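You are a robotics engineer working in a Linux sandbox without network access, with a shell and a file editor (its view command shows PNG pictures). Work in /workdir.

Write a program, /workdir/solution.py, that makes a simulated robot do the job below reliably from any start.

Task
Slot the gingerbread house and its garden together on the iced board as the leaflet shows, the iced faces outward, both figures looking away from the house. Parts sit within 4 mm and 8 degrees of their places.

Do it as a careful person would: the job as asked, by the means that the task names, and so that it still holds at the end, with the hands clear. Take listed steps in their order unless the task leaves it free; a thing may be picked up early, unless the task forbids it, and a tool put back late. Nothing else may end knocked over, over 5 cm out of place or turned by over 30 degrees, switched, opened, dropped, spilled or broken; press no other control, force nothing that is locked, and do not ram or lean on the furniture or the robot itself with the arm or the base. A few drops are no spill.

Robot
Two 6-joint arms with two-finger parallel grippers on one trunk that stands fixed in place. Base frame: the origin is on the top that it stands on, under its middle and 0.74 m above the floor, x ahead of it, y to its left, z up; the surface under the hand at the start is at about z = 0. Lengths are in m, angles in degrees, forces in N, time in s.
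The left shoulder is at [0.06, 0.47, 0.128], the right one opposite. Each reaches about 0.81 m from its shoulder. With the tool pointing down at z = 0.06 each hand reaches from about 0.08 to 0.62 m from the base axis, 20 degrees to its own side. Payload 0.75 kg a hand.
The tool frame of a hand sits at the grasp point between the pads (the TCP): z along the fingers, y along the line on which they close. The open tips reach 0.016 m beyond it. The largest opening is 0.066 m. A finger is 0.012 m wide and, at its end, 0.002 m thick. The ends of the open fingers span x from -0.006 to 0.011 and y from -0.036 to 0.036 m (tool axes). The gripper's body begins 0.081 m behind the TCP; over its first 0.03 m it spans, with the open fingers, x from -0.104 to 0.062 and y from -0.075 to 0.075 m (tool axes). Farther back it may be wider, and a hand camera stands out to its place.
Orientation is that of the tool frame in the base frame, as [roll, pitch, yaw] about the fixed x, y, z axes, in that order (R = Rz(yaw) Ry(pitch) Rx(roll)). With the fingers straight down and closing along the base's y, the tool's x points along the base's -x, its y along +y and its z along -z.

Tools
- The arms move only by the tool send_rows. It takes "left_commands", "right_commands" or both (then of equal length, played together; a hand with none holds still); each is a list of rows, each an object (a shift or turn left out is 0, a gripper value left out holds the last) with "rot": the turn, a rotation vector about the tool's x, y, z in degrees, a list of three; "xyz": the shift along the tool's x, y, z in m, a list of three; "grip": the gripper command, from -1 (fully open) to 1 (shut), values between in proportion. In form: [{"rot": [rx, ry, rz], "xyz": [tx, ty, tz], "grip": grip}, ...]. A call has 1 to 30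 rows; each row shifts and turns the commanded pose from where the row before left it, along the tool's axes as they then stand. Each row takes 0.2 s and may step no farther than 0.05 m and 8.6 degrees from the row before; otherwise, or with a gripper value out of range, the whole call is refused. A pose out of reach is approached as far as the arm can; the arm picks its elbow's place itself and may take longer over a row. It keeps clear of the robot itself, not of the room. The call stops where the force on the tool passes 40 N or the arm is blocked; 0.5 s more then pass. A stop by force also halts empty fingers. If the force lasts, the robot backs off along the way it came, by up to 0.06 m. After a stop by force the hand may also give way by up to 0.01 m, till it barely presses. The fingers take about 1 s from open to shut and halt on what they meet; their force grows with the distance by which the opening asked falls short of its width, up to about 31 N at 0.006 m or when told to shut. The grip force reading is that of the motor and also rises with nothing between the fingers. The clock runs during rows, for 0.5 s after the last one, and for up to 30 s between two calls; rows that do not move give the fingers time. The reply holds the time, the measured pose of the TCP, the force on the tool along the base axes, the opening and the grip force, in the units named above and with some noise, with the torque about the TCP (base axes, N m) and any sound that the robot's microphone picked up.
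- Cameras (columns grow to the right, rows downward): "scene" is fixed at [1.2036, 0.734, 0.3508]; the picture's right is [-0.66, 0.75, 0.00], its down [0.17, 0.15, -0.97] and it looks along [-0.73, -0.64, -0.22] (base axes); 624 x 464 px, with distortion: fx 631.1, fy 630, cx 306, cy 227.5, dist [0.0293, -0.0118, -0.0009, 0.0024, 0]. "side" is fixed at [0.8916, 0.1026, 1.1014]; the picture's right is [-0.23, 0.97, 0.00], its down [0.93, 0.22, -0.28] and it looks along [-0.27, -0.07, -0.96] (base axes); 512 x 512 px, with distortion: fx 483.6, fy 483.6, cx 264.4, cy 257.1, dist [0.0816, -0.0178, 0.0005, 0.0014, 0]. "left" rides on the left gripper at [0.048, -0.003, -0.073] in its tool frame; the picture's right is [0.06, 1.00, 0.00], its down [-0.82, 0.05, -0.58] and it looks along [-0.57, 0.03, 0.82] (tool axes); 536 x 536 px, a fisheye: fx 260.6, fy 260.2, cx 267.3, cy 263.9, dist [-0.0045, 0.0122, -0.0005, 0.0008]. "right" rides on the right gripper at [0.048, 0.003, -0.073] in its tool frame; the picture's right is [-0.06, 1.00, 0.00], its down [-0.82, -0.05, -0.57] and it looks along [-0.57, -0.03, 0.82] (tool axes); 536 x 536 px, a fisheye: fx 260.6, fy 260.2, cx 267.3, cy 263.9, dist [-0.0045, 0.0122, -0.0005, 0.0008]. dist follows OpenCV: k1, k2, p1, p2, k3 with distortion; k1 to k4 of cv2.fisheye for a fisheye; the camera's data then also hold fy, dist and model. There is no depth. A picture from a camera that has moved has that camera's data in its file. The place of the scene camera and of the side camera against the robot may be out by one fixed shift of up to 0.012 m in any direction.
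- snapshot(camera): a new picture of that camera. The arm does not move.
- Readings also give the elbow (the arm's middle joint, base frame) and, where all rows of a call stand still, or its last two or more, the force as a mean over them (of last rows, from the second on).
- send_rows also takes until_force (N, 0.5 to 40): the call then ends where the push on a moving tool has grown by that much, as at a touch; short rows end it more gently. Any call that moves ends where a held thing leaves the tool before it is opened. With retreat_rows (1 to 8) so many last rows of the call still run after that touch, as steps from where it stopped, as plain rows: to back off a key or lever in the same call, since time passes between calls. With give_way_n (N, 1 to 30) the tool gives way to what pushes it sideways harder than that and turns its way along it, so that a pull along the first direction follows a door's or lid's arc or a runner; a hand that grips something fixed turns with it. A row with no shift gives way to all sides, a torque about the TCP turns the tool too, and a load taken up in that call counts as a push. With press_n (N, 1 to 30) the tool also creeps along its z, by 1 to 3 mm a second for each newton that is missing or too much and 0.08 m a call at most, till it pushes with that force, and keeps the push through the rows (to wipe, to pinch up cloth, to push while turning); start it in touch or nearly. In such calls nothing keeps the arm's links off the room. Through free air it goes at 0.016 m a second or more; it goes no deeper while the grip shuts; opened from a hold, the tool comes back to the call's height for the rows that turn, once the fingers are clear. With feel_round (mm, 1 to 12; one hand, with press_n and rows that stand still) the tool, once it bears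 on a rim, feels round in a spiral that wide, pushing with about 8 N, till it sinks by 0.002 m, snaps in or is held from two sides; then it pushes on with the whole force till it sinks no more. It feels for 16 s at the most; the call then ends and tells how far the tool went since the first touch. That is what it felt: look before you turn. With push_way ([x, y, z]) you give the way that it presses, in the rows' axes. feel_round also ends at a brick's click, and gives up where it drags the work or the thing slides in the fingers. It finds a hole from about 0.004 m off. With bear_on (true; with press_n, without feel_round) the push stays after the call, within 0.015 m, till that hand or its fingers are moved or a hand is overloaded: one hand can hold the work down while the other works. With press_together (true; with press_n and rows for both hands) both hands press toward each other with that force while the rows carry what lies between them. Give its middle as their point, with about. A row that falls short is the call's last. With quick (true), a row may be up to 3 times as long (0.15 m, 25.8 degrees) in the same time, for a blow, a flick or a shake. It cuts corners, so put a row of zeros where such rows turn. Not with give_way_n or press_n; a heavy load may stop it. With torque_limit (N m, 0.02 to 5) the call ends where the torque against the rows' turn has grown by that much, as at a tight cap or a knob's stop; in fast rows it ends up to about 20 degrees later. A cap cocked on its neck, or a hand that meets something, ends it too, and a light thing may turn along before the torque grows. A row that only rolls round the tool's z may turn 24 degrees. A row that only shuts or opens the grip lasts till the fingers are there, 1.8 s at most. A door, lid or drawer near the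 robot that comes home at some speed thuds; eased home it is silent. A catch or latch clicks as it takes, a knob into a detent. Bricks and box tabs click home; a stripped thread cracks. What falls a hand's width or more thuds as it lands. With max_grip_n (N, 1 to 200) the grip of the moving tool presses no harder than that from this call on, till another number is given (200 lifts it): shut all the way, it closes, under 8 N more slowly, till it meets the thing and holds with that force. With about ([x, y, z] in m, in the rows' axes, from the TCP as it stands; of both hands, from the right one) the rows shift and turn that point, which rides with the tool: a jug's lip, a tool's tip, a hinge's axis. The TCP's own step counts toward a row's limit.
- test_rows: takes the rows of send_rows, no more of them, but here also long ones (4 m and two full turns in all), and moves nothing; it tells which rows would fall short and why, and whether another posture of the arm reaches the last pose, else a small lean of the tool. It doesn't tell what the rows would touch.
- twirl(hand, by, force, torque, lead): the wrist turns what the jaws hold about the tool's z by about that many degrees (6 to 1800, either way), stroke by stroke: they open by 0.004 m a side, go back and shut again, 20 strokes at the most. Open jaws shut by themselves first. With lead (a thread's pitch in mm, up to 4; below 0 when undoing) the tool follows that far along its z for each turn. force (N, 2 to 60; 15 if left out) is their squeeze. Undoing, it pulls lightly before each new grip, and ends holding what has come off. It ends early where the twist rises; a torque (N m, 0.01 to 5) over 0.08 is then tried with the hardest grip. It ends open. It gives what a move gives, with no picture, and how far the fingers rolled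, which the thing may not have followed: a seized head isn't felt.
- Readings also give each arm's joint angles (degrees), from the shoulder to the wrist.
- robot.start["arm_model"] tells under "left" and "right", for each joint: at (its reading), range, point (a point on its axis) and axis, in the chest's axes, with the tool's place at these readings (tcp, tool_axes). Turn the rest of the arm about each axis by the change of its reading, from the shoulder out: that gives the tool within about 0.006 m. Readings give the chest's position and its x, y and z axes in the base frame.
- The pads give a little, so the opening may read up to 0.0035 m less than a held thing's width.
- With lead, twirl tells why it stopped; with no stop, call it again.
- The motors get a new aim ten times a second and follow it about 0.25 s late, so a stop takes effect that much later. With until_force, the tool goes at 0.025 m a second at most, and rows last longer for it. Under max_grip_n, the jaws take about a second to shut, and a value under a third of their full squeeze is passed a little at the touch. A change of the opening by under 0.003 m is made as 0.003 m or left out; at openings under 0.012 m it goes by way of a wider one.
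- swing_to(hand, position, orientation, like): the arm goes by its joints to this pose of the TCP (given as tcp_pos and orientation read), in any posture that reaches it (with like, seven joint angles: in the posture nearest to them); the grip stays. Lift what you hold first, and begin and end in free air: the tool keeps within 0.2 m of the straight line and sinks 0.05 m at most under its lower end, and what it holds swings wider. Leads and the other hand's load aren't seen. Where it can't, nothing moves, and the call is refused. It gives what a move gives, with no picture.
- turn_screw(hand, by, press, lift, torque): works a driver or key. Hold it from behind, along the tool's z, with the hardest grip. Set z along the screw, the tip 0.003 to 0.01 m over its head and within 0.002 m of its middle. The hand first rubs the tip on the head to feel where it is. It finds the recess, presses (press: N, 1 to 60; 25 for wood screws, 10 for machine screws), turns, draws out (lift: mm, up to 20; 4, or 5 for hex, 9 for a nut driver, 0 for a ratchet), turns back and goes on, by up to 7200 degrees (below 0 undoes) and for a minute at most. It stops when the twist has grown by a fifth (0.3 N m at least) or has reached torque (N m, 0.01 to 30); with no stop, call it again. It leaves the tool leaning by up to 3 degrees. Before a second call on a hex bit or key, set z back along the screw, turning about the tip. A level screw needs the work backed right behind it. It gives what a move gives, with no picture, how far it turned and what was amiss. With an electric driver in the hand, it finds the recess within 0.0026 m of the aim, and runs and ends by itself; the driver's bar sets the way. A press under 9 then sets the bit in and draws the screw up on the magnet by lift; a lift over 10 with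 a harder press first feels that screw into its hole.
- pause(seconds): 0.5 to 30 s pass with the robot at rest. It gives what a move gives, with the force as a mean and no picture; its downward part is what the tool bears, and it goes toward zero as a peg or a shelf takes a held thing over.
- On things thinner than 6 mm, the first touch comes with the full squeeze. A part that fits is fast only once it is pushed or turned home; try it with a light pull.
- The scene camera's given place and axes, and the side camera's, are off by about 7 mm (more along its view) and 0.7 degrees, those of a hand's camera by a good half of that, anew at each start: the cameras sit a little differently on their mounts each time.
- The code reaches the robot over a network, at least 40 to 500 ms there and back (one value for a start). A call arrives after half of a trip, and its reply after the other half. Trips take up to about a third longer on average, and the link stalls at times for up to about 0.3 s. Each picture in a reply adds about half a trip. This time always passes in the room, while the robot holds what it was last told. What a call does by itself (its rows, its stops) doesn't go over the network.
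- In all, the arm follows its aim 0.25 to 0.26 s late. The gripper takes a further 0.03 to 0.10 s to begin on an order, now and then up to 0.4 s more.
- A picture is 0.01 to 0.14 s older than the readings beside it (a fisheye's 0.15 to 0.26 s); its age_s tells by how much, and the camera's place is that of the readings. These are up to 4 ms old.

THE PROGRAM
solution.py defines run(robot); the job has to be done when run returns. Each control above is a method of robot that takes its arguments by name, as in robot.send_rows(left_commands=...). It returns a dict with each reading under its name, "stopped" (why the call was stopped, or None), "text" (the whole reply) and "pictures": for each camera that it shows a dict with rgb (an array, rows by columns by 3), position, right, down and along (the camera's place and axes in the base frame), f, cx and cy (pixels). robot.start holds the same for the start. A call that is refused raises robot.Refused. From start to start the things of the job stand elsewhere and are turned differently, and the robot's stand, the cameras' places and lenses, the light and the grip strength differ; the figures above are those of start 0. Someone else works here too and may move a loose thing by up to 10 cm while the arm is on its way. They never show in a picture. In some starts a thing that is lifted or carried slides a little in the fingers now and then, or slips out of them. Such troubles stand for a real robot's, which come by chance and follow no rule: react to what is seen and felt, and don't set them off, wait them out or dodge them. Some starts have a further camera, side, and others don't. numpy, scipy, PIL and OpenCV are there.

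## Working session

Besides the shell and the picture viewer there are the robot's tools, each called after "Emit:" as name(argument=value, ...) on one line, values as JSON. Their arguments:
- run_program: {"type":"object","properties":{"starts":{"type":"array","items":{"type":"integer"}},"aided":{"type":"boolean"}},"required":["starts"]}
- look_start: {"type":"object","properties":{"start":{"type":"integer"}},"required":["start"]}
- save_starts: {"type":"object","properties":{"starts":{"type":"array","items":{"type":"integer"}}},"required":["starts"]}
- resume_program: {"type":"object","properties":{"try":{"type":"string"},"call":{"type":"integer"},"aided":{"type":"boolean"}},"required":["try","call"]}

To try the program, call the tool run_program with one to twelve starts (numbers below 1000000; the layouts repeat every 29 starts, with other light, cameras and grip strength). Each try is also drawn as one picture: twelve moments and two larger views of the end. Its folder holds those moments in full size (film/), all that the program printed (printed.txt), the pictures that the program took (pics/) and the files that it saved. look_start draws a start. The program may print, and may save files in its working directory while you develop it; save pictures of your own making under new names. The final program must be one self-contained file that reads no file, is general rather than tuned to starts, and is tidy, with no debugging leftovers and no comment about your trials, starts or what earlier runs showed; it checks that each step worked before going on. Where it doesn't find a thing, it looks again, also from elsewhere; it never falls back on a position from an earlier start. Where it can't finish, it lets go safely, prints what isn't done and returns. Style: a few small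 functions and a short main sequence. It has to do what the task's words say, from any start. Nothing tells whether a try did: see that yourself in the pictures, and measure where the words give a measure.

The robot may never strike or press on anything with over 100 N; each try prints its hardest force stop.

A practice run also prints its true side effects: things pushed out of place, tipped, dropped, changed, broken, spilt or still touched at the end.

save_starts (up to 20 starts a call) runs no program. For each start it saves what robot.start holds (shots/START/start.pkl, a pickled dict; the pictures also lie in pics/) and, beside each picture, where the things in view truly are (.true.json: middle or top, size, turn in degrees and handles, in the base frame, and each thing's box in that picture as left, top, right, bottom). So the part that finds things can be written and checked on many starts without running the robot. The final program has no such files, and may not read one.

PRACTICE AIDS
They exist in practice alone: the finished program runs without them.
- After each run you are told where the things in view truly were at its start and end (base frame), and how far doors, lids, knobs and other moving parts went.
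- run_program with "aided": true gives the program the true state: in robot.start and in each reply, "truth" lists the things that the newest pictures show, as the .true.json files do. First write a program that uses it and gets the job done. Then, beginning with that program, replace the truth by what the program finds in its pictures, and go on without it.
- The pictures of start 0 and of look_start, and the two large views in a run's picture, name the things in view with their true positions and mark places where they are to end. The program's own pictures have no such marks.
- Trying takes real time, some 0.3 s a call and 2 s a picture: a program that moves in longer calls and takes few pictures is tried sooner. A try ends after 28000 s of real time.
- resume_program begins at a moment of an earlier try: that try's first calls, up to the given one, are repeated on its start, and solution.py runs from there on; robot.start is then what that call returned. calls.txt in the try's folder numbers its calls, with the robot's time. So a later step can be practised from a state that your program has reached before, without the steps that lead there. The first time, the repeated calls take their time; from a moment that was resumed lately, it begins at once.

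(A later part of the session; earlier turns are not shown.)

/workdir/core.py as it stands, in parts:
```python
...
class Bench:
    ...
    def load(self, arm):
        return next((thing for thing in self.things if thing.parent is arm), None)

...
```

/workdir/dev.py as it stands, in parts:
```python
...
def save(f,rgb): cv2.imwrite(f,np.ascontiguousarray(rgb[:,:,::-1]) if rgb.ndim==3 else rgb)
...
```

```bash
cd /workdir && cmp core.py solution.py && wc -l solution.py && ls runs | grep ^039 && ls runs/039_start88 runs/039_start88/film
```

```text
2223 solution.py
039_start101
039_start103
039_start104
039_start106
039_start107
039_start108
039_start88
039_start89
039_start92
039_start95
039_start96
039_start99
runs/039_start88:
calls.txt
film
film.png
pics
printed.txt
solution.py

runs/039_start88/film:
00_0s.png
01_52s.png
02_158s.png
03_253s.png
04_497s.png
05_764s.png
06_1051s.png
07_1297s.png
08_1774s.png
09_2184s.png
10_2832s.png
11_3010s.png
```

```bash
cd /workdir && for d in runs/039_start*; do echo "== $d"; cat $d/printed.txt | tail -5; wc -l $d/calls.txt; done; head -20 runs/039_start88/calls.txt
```

```text
== runs/039_start101
The house and its garden are built.
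1516 runs/039_start101/calls.txt
== runs/039_start103
The house and its garden are built.
1300 runs/039_start103/calls.txt
== runs/039_start104
The house and its garden are built.
1436 runs/039_start104/calls.txt
== runs/039_start106
The house and its garden are built.
1248 runs/039_start106/calls.txt
== runs/039_start107
The house and its garden are built.
1148 runs/039_start107/calls.txt
== runs/039_start108
The house and its garden are built.
1548 runs/039_start108/calls.txt
== runs/039_start88
The house and its garden are built.
1525 runs/039_start88/calls.txt
== runs/039_start89
The house and its garden are built.
1692 runs/039_start89/calls.txt
== runs/039_start92
The house and its garden are built.
1385 runs/039_start92/calls.txt
== runs/039_start95
The house and its garden are built.
1361 runs/039_start95/calls.txt
== runs/039_start96
The house and its garden are built.
1472 runs/039_start96/calls.txt
== runs/039_start99
The house and its garden are built.
1440 runs/039_start99/calls.txt
1 1.0 s swing_to
2 3.3 s send_rows
3 7.3 s send_rows
4 8.4 s swing_to
5 9.5 s swing_to
6 11.7 s send_rows
7 15.2 s send_rows
8 16.3 s swing_to
9 18.6 s send_rows
10 19.7 s swing_to
11 21.1 s pause
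12 21.5 s snapshot
13 26.1 s send_rows
14 27.2 s swing_to
15 28.6 s pause
16 28.9 s snapshot
17 32.0 s send_rows
18 33.1 s swing_to
19 34.5 s pause
20 34.9 s snapshot
```

View /workdir/runs/039_start88/film.png

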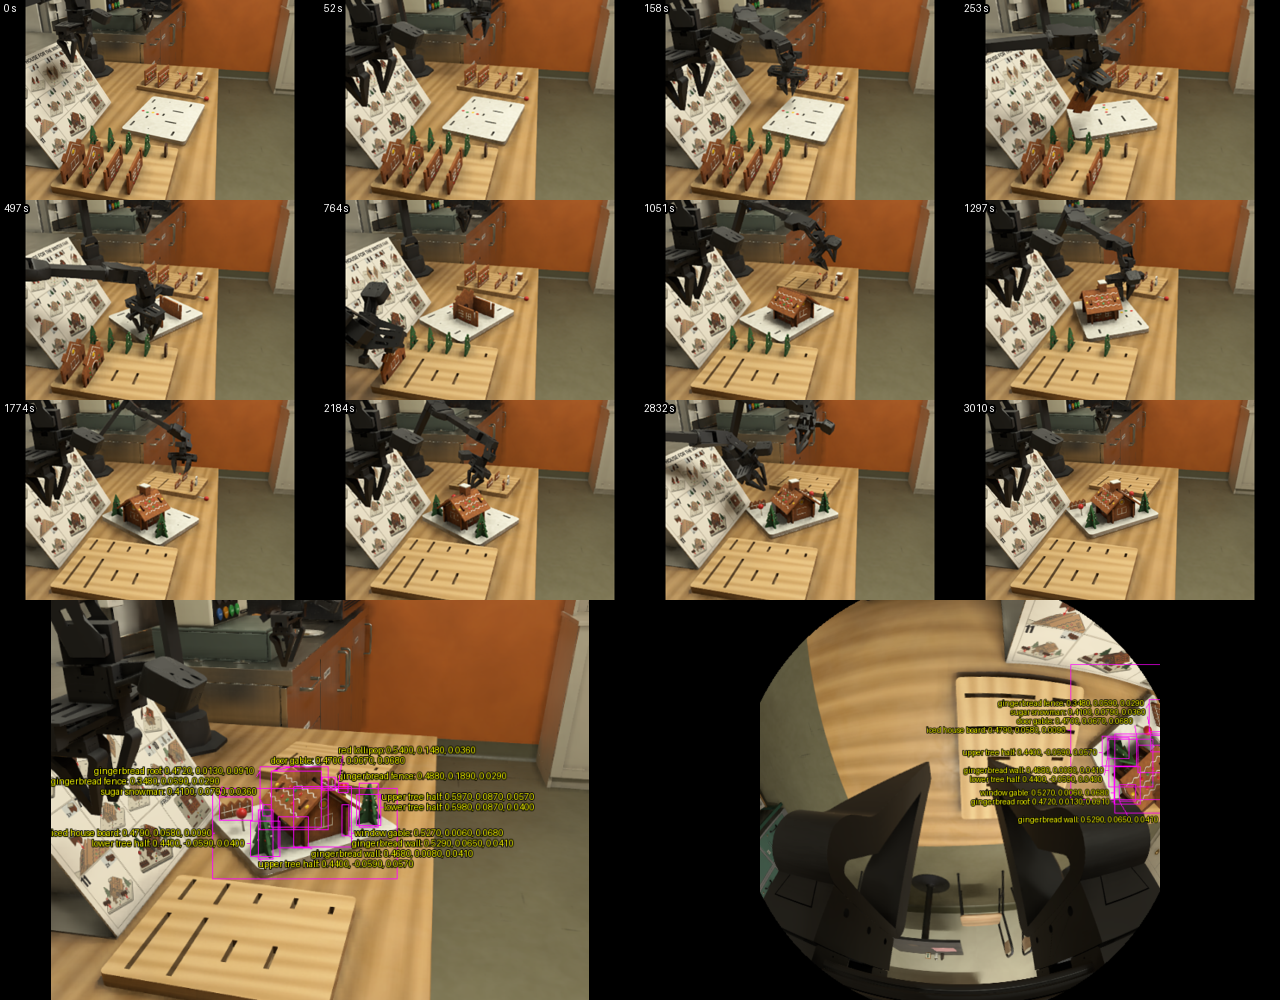

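```bash
cd /workdir && cat runs/039_start*/calls.txt | sed -E 's/^[0-9]+ [0-9.]+ s //' | sed -E 's/[0-9.]+/N/g' | sort | uniq -c | sort -rn | head -30; python3 -c "
from PIL import Image
im=Image.open('runs/039_start88/film.png'); print(im.size)
im=Image.open('runs/039_start88/film/11_3010s.png'); print(im.size)
"; ls runs/039_start88/pics | tail -12
```

```text
   8733 send_rows
   3197 pause
   3195 snapshot
   1946 swing_to
(1280, 1000)
(640, 400)
959_left.json
959_left.png
966_left.json
966_left.png
971_left.json
971_left.png
990_right.json
990_right.png
992_left.json
992_left.png
998_right.json
998_right.png
```

```bash
cd /workdir && mkdir -p w && python3 - <<'E'
from PIL import Image, ImageDraw
import glob
S=[88,89,92,95,96,99,101,103,104,106,107,108]
for part,ss in enumerate((S[:6],S[6:])):
    M=Image.new('RGB',(640*3,400*2))
    for i,s in enumerate(ss):
        f=sorted(glob.glob(f'runs/039_start{s}/film/11_*.png'))[0]
        im=Image.open(f).convert('RGB'); ImageDraw.Draw(im).text((5,20),str(s),fill='yellow')
        M.paste(im,((i%3)*640,(i//3)*400))
    M.save(f'w/end039_{part}.png')
E
for s in 88 89; do ls runs/039_start$s/pics/*.png | sed 's/.*\///' | sort -n | tail -14 | tr '\n' ' '; echo; done
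```

```text
1530_right.png 1537_left.png 1541_left.png 1555_right.png 1557_left.png 1564_right.png 1566_left.png 1571_right.png 1573_left.png 1577_left.png 1581_right.png 1585_left.png 1589_right.png 1595_left.png 
1695_right.png 1699_right.png 1715_left.png 1717_right.png 1726_left.png 1728_right.png 1733_left.png 1735_right.png 1740_left.png 1744_right.png 1748_left.png 1752_right.png 1756_left.png 1760_right.png 
```

View /workdir/w/end039_0.png

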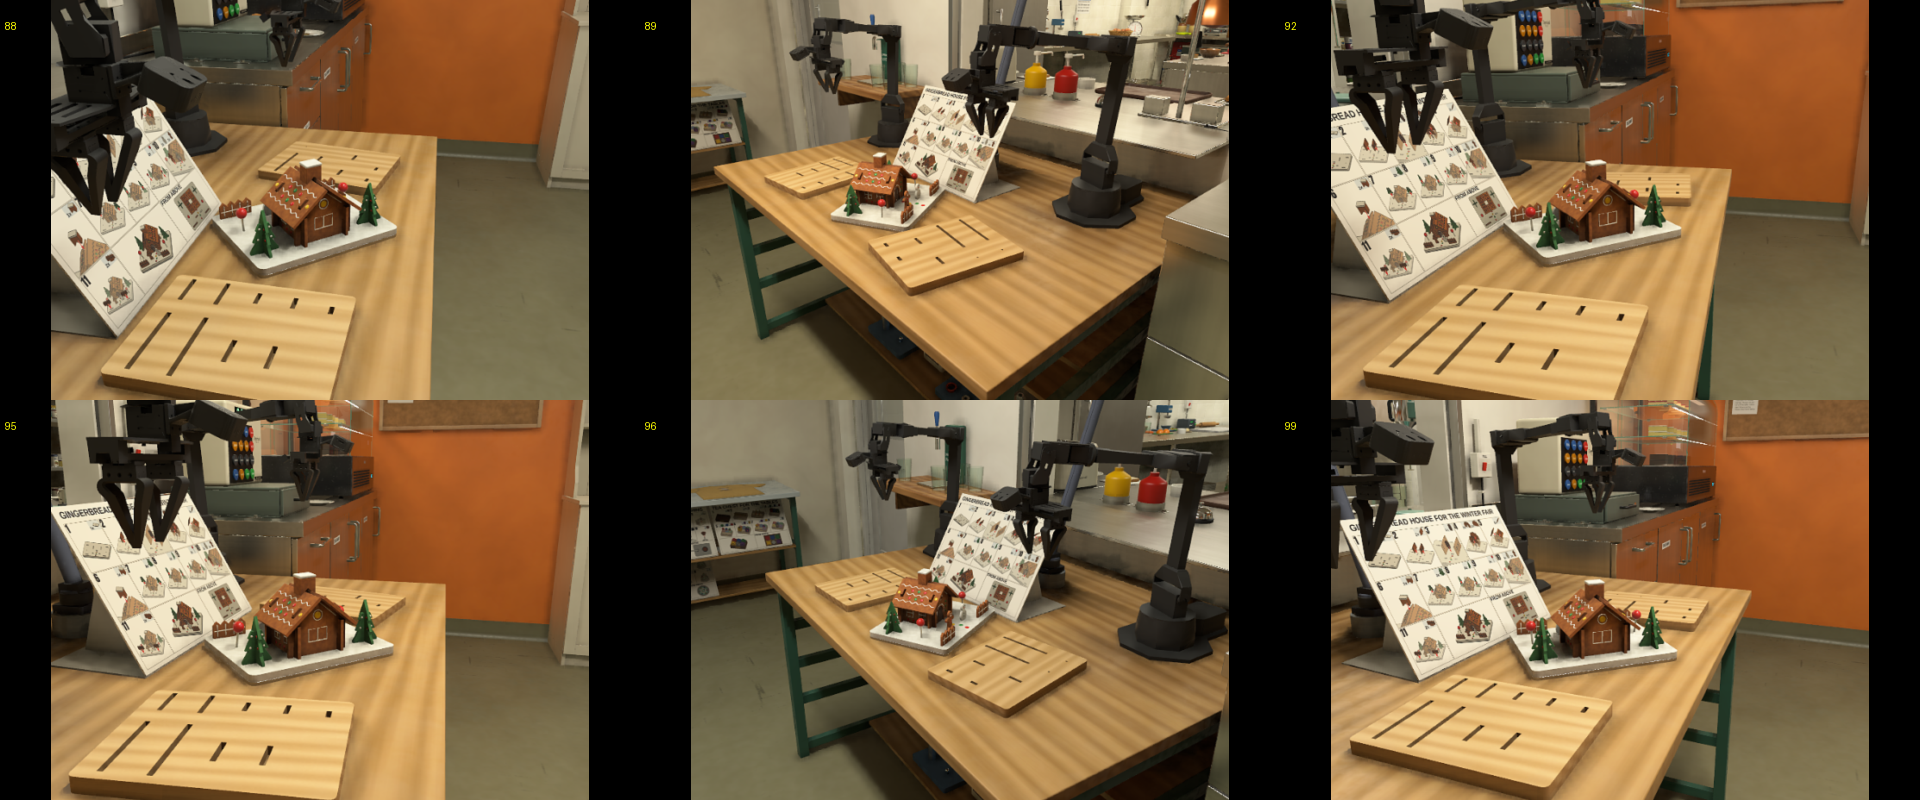

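View /workdir/w/end039_1.png

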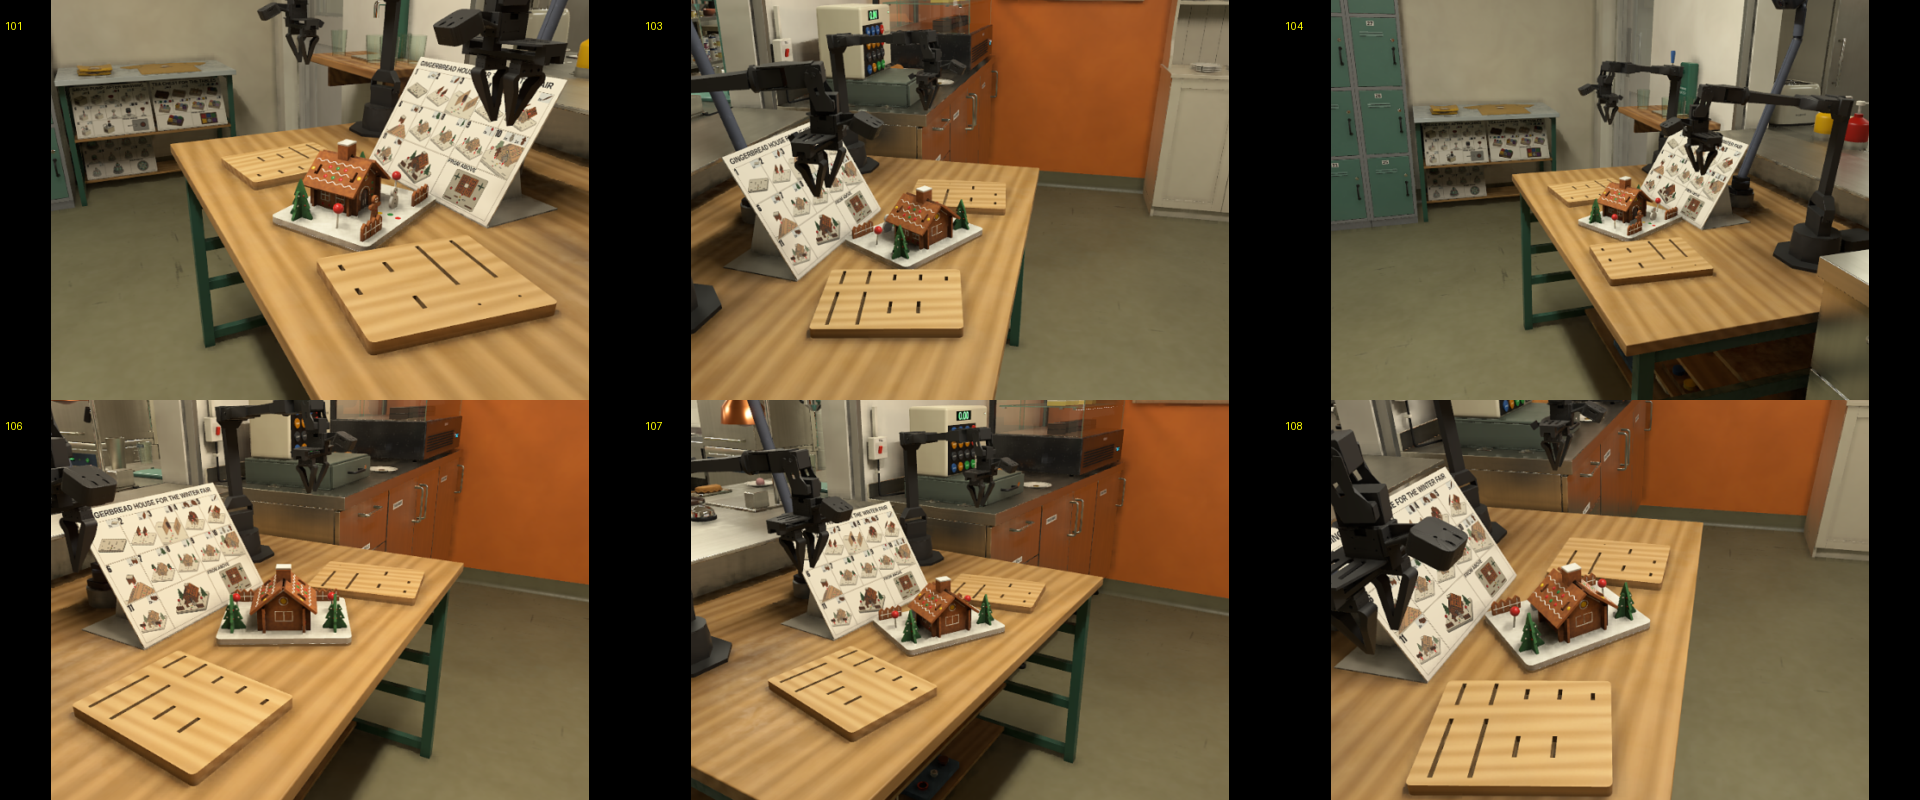

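```bash
cd /workdir && python3 - <<'E'
from PIL import Image, ImageDraw
import glob,os
s=88
fs=sorted(glob.glob(f'runs/039_start{s}/pics/*.png'),key=lambda f:int(os.path.basename(f).split('_')[0]))[-24:]
M=Image.new('RGB',(320*6,320*4))
for i,f in enumerate(fs):
    im=Image.open(f).convert('RGB').resize((320,320)); ImageDraw.Draw(im).text((2,2),os.path.basename(f),fill='yellow')
    M.paste(im,((i%6)*320,(i//6)*320))
M.save('w/last88.png')
E
```

```text
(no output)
```

View /workdir/w/last88.png

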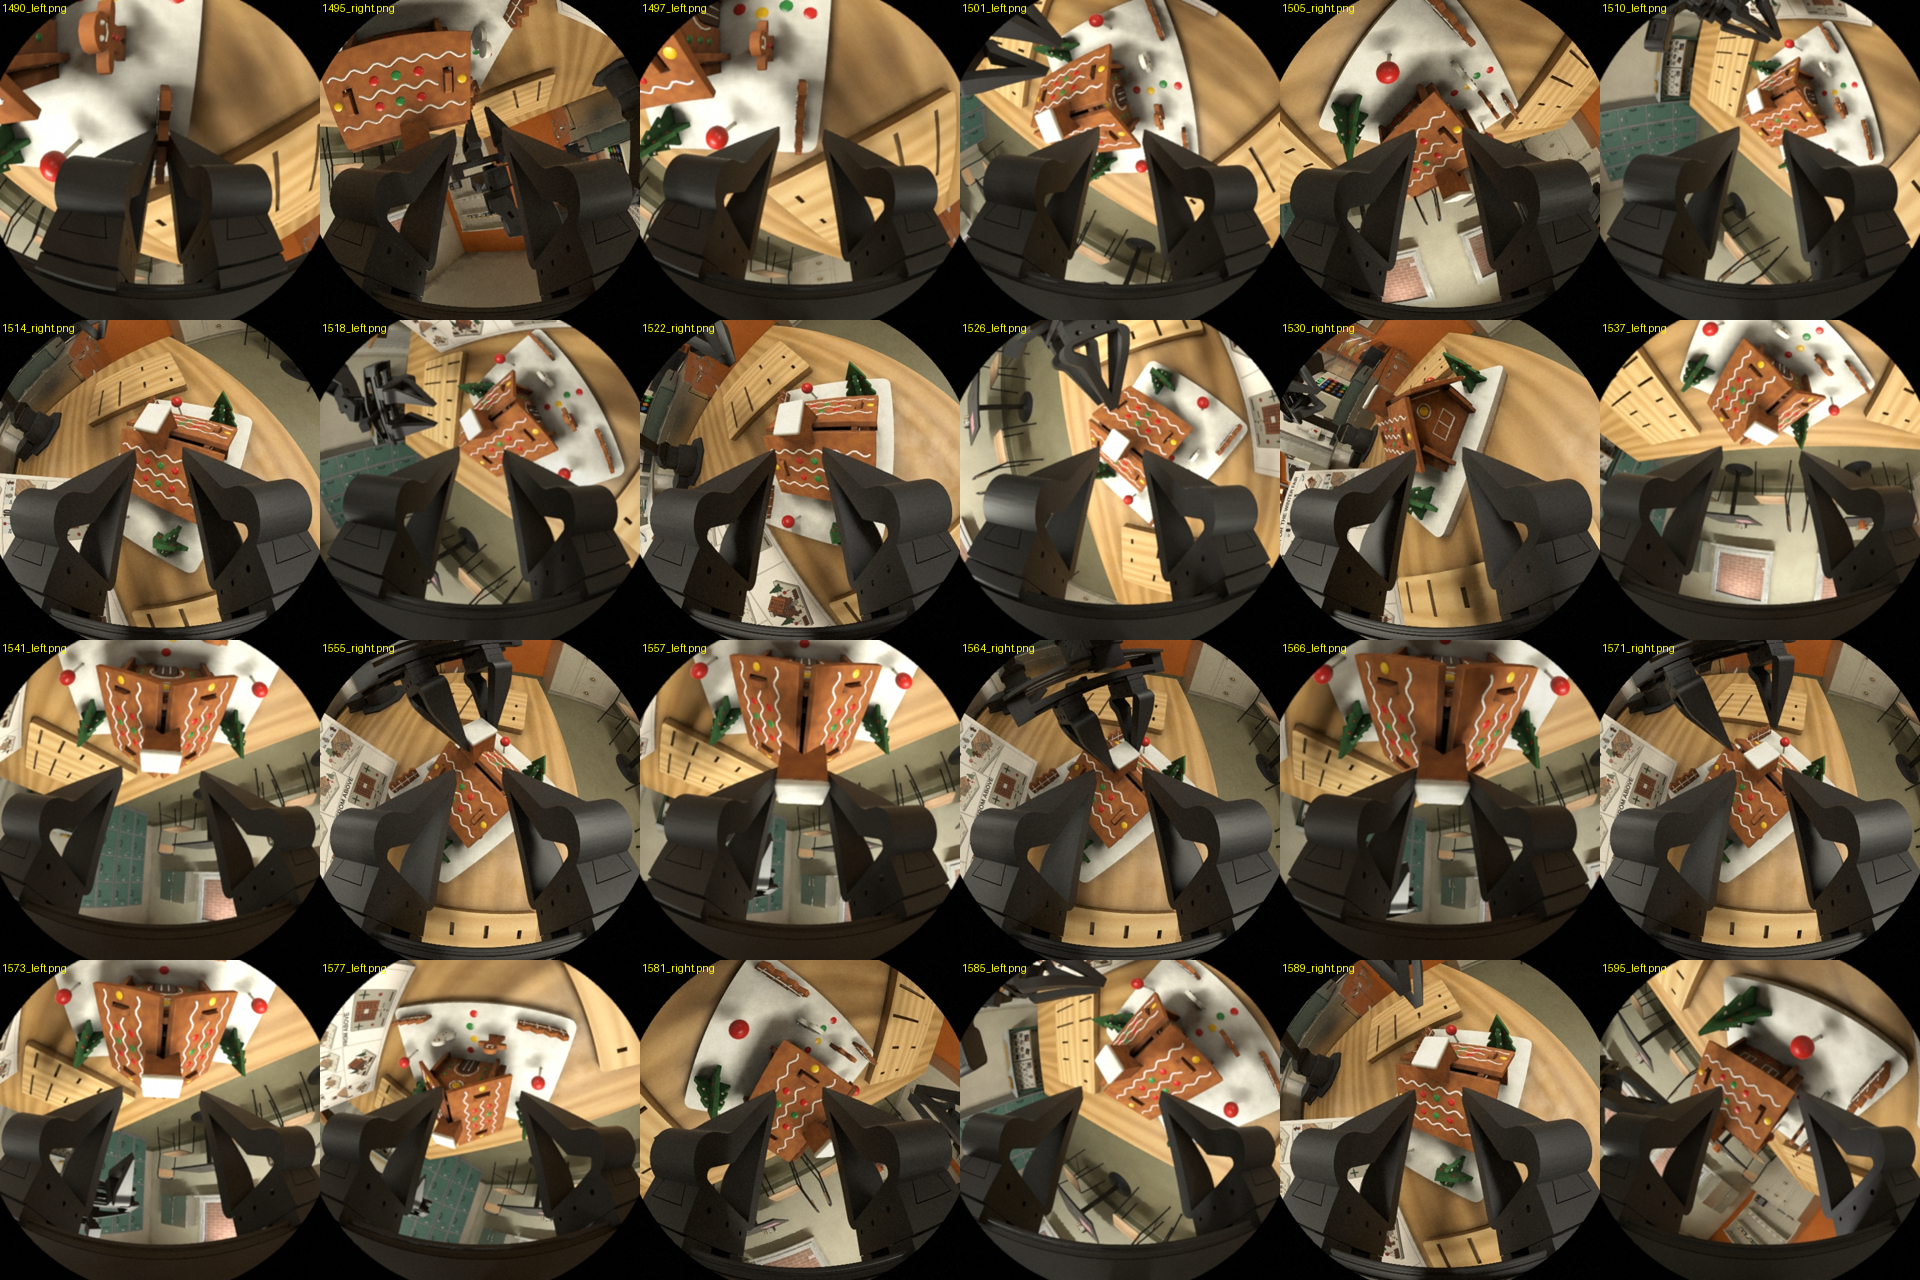

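```bash
cd /workdir && cat runs/039_start88/pics/1577_left.json; echo; python3 - <<'E'
from PIL import Image, ImageDraw
import glob,os,json,numpy as np
S=[88,89,92,95,96,99,101,103,104,106,107,108]
for s in S:
    fs=sorted(glob.glob(f'runs/039_start{s}/pics/*.json'),key=lambda f:int(os.path.basename(f).split('_')[0]))[-45:]
    rows=[]
    for f in fs:
        d=json.load(open(f))
        if 'position' not in d: continue
        rows.append((os.path.basename(f)[:-5],np.round(d['position'],2),np.round(d['along'],2)))
    rows.sort(key=lambda r:r[1][0]+0.5*r[1][2])
    print(s,[(r[0],list(map(float,r[1]))) for r in rows[:4]])
E
```

```text
{"position": [0.4385, 0.2192, 0.2235], "right": [0.7279, 0.6109, -0.3116], "down": [0.5768, -0.2996, 0.76], "along": [0.3709, -0.7329, -0.5704], "f": 260.6, "cx": 267.3, "cy": 263.9, "fy": 260.2, "dist": [-0.0045, 0.0122, -0.0005, 0.0008], "model": "fisheye", "age_s": 0.171}
88 [('1595_left', [0.32, -0.02, 0.15]), ('1505_right', [0.32, 0.0, 0.17]), ('1411_left', [0.39, 0.3, 0.1]), ('1432_left', [0.37, 0.11, 0.14])]
89 [('1607_left', [0.29, 0.1, 0.12]), ('1614_left', [0.29, 0.1, 0.15]), ('1597_left', [0.3, 0.09, 0.14]), ('1664_right', [0.26, 0.02, 0.22])]
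92 [('1211_left', [0.31, 0.0, 0.11]), ('1441_right', [0.29, -0.02, 0.2]), ('1217_left', [0.36, 0.24, 0.13]), ('1288_left', [0.36, 0.08, 0.14])]
95 [('1267_left', [0.28, -0.02, 0.14]), ('1281_left', [0.3, -0.04, 0.11]), ('1186_left', [0.3, -0.03, 0.12]), ('1426_left', [0.31, 0.07, 0.12])]
96 [('1309_left', [0.3, 0.1, 0.12]), ('1387_left', [0.29, 0.12, 0.15]), ('1401_left', [0.31, 0.09, 0.12]), ('1315_left', [0.32, 0.31, 0.11])]
99 [('1488_right', [0.31, 0.01, 0.19]), ('1342_left', [0.38, 0.11, 0.12]), ('1349_left', [0.38, 0.11, 0.15]), ('1328_left', [0.39, 0.1, 0.15])]
101 [('1516_left', [0.24, 0.15, 0.16]), ('1573_right', [0.23, 0.03, 0.18]), ('1512_left', [0.28, 0.04, 0.12]), ('1431_left', [0.29, 0.1, 0.12])]
103 [('1137_right', [0.26, -0.03, 0.17]), ('1151_right', [0.26, -0.03, 0.17]), ('1158_right', [0.26, -0.03, 0.17]), ('1205_left', [0.35, -0.02, 0.09])]
104 [('1346_left', [0.28, 0.08, 0.11]), ('1429_left', [0.26, 0.02, 0.15]), ('1334_left', [0.27, 0.1, 0.14]), ('1354_left', [0.28, 0.08, 0.15])]
106 [('1083_left', [0.29, 0.11, 0.1]), ('1169_left', [0.29, 0.1, 0.11]), ('1088_left', [0.29, 0.11, 0.12]), ('1176_left', [0.29, 0.1, 0.15])]
107 [('1041_left', [0.33, -0.08, 0.12]), ('1044_left', [0.33, -0.08, 0.12]), ('1047_left', [0.33, -0.08, 0.12]), ('1035_left', [0.34, -0.01, 0.11])]
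108 [('1525_right', [0.3, 0.03, 0.13]), ('1498_right', [0.28, 0.13, 0.21]), ('1508_right', [0.28, 0.13, 0.21]), ('1515_right', [0.28, 0.13, 0.21])]
```

```bash
cd /workdir && python3 - <<'E'
from PIL import Image, ImageDraw
import glob,os,json,numpy as np
S=[88,89,92,95,96,99,101,103,104,106,107,108]
front=np.array([-0.77,0.64,0]); mid=np.array([0.46,0.04,0.04])+0.06*front
M=Image.new('RGB',(480*4,400*3))
for i,s in enumerate(S):
    fs=sorted(glob.glob(f'runs/039_start{s}/pics/*.json'),key=lambda f:int(os.path.basename(f).split('_')[0]))[-36:]
    best=None
    for f in fs:
        d=json.load(open(f))
        if 'position' not in d or 'scene' in f or 'side' in f: continue
        p=np.array(d['position']); v=mid-p; r=np.linalg.norm(v); v/=r
        a=np.array(d['along']); dn=np.array(d['down'])
        if v@a<0.6 or v@dn>0.1: continue
        sc=-(v@front)-r
        if best is None or sc>best[0]: best=(sc,f,d,v)
    sc,f,d,v=best
    x,y,z=v@np.array(d['right']),v@np.array(d['down']),v@np.array(d['along'])
    th=np.arctan2(np.hypot(x,y),z); k=d['f']*th/np.hypot(x,y)
    u,w=d['cx']+k*x,d['cy']+k*y
    im=Image.open(f[:-4]+'png').convert('RGB').crop((int(u-144),int(w-120),int(u+144),int(w+120))).resize((480,400),Image.LANCZOS)
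    ImageDraw.Draw(im).text((3,3),f'{s} {os.path.basename(f)} {sc:.2f}',fill='cyan')
    M.paste(im,((i%4)*480,(i//4)*400))
M.save('w/front039.png')
E
```

```text
(no output)
```

View /workdir/w/front039.png

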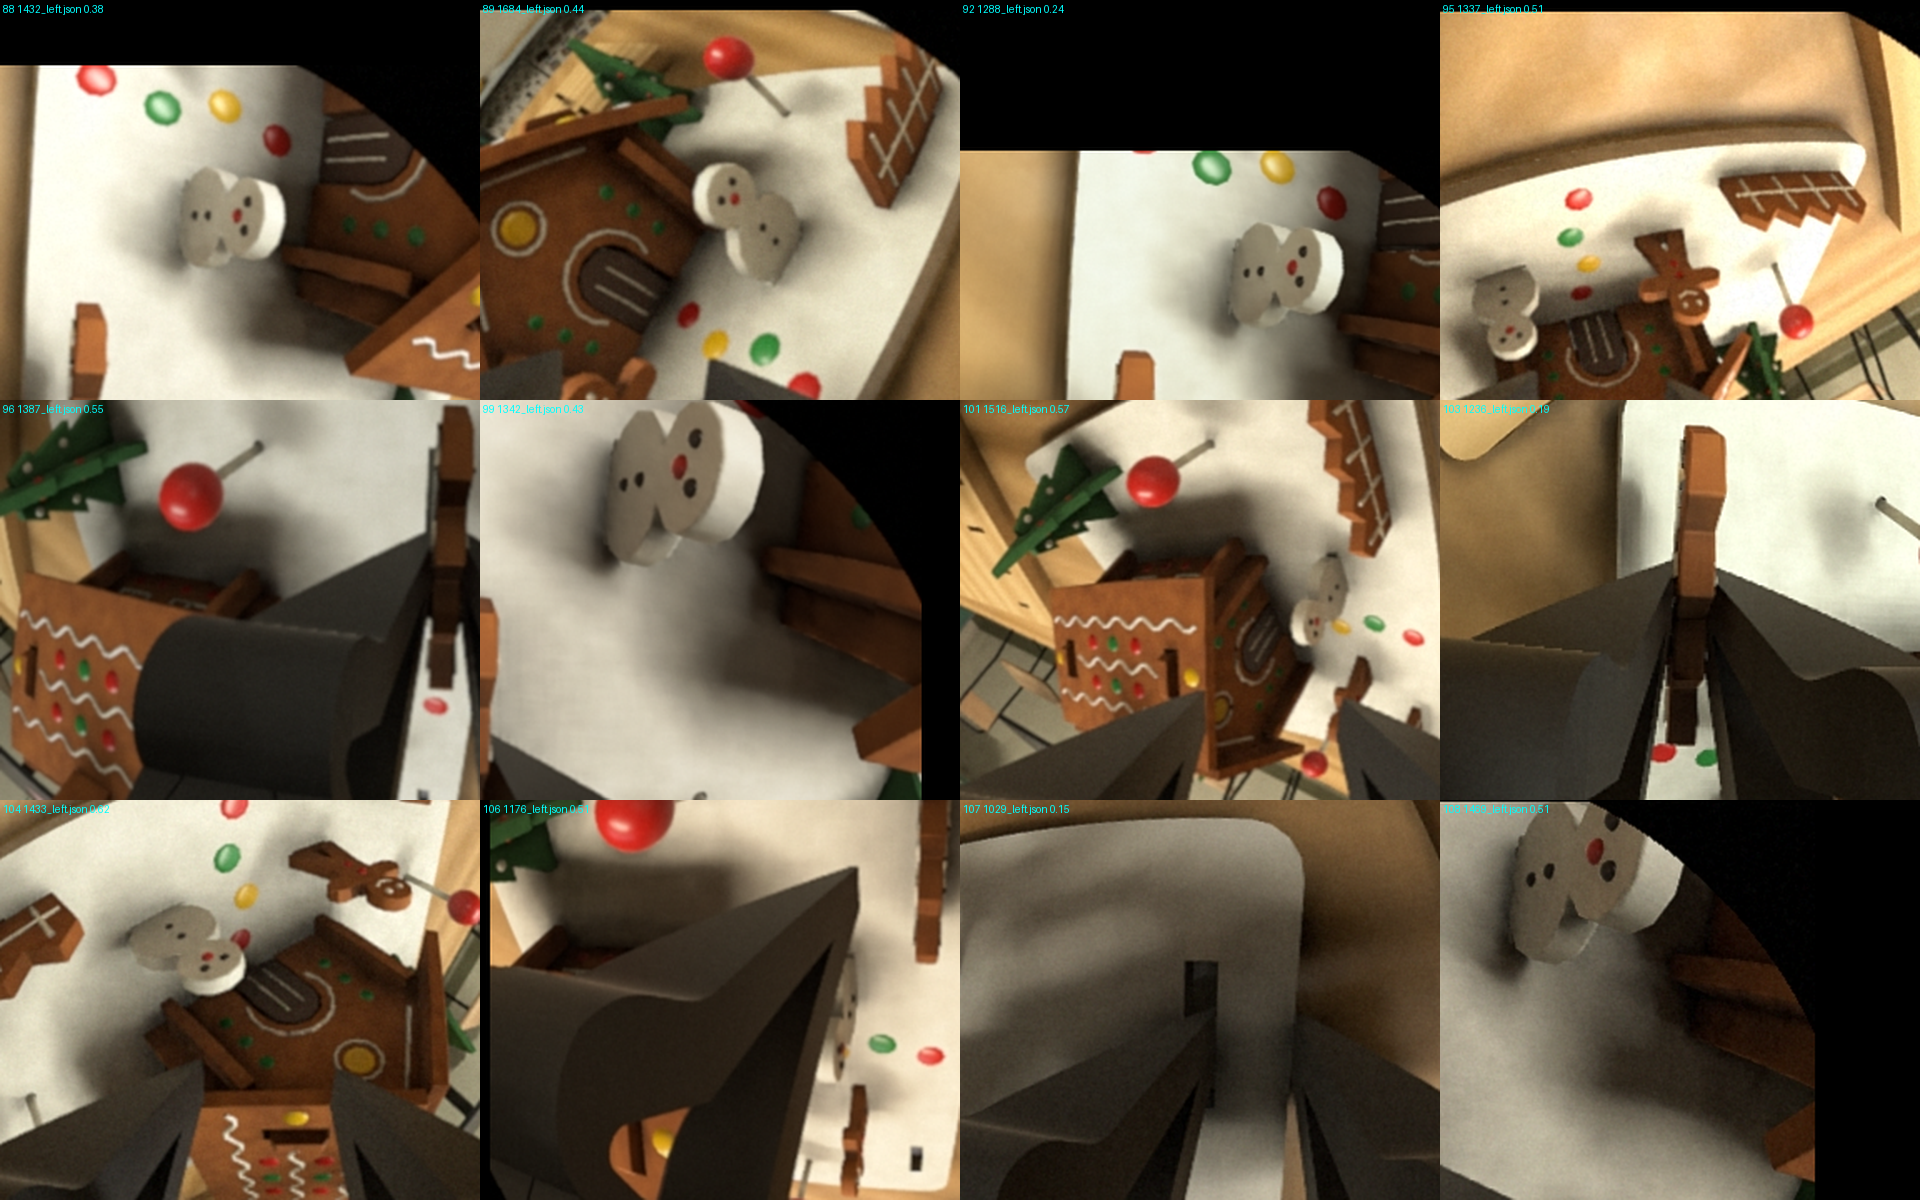

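```bash
cd /workdir && python3 - <<'E'
from PIL import Image, ImageDraw
import glob,os,json,numpy as np
front=np.array([-0.77,0.64,0]); mid=np.array([0.46,0.04,0.04])+0.06*front
M=Image.new('RGB',(400*5,400*3))
for i,s in enumerate([96,103,107]):
    fs=sorted(glob.glob(f'runs/039_start{s}/pics/*.json'),key=lambda f:int(os.path.basename(f).split('_')[0]))[-22:]
    c=[]
    for f in fs:
        d=json.load(open(f))
        if 'position' not in d or 'scene' in f or 'side' in f: continue
        p=np.array(d['position']); v=mid-p; r=np.linalg.norm(v); v/=r
        c.append((-(v@front),f))
    c.sort(reverse=True)
    for j,(sc,f) in enumerate(c[:5]):
        im=Image.open(f[:-4]+'png').convert('RGB').crop((88,0,448,360)).resize((400,400),Image.LANCZOS)
        ImageDraw.Draw(im).text((3,3),f'{s} {os.path.basename(f)} {sc:.2f}',fill='cyan')
        M.paste(im,(j*400,i*400))
M.save('w/front039b.png')
E
```

```text
(no output)
```

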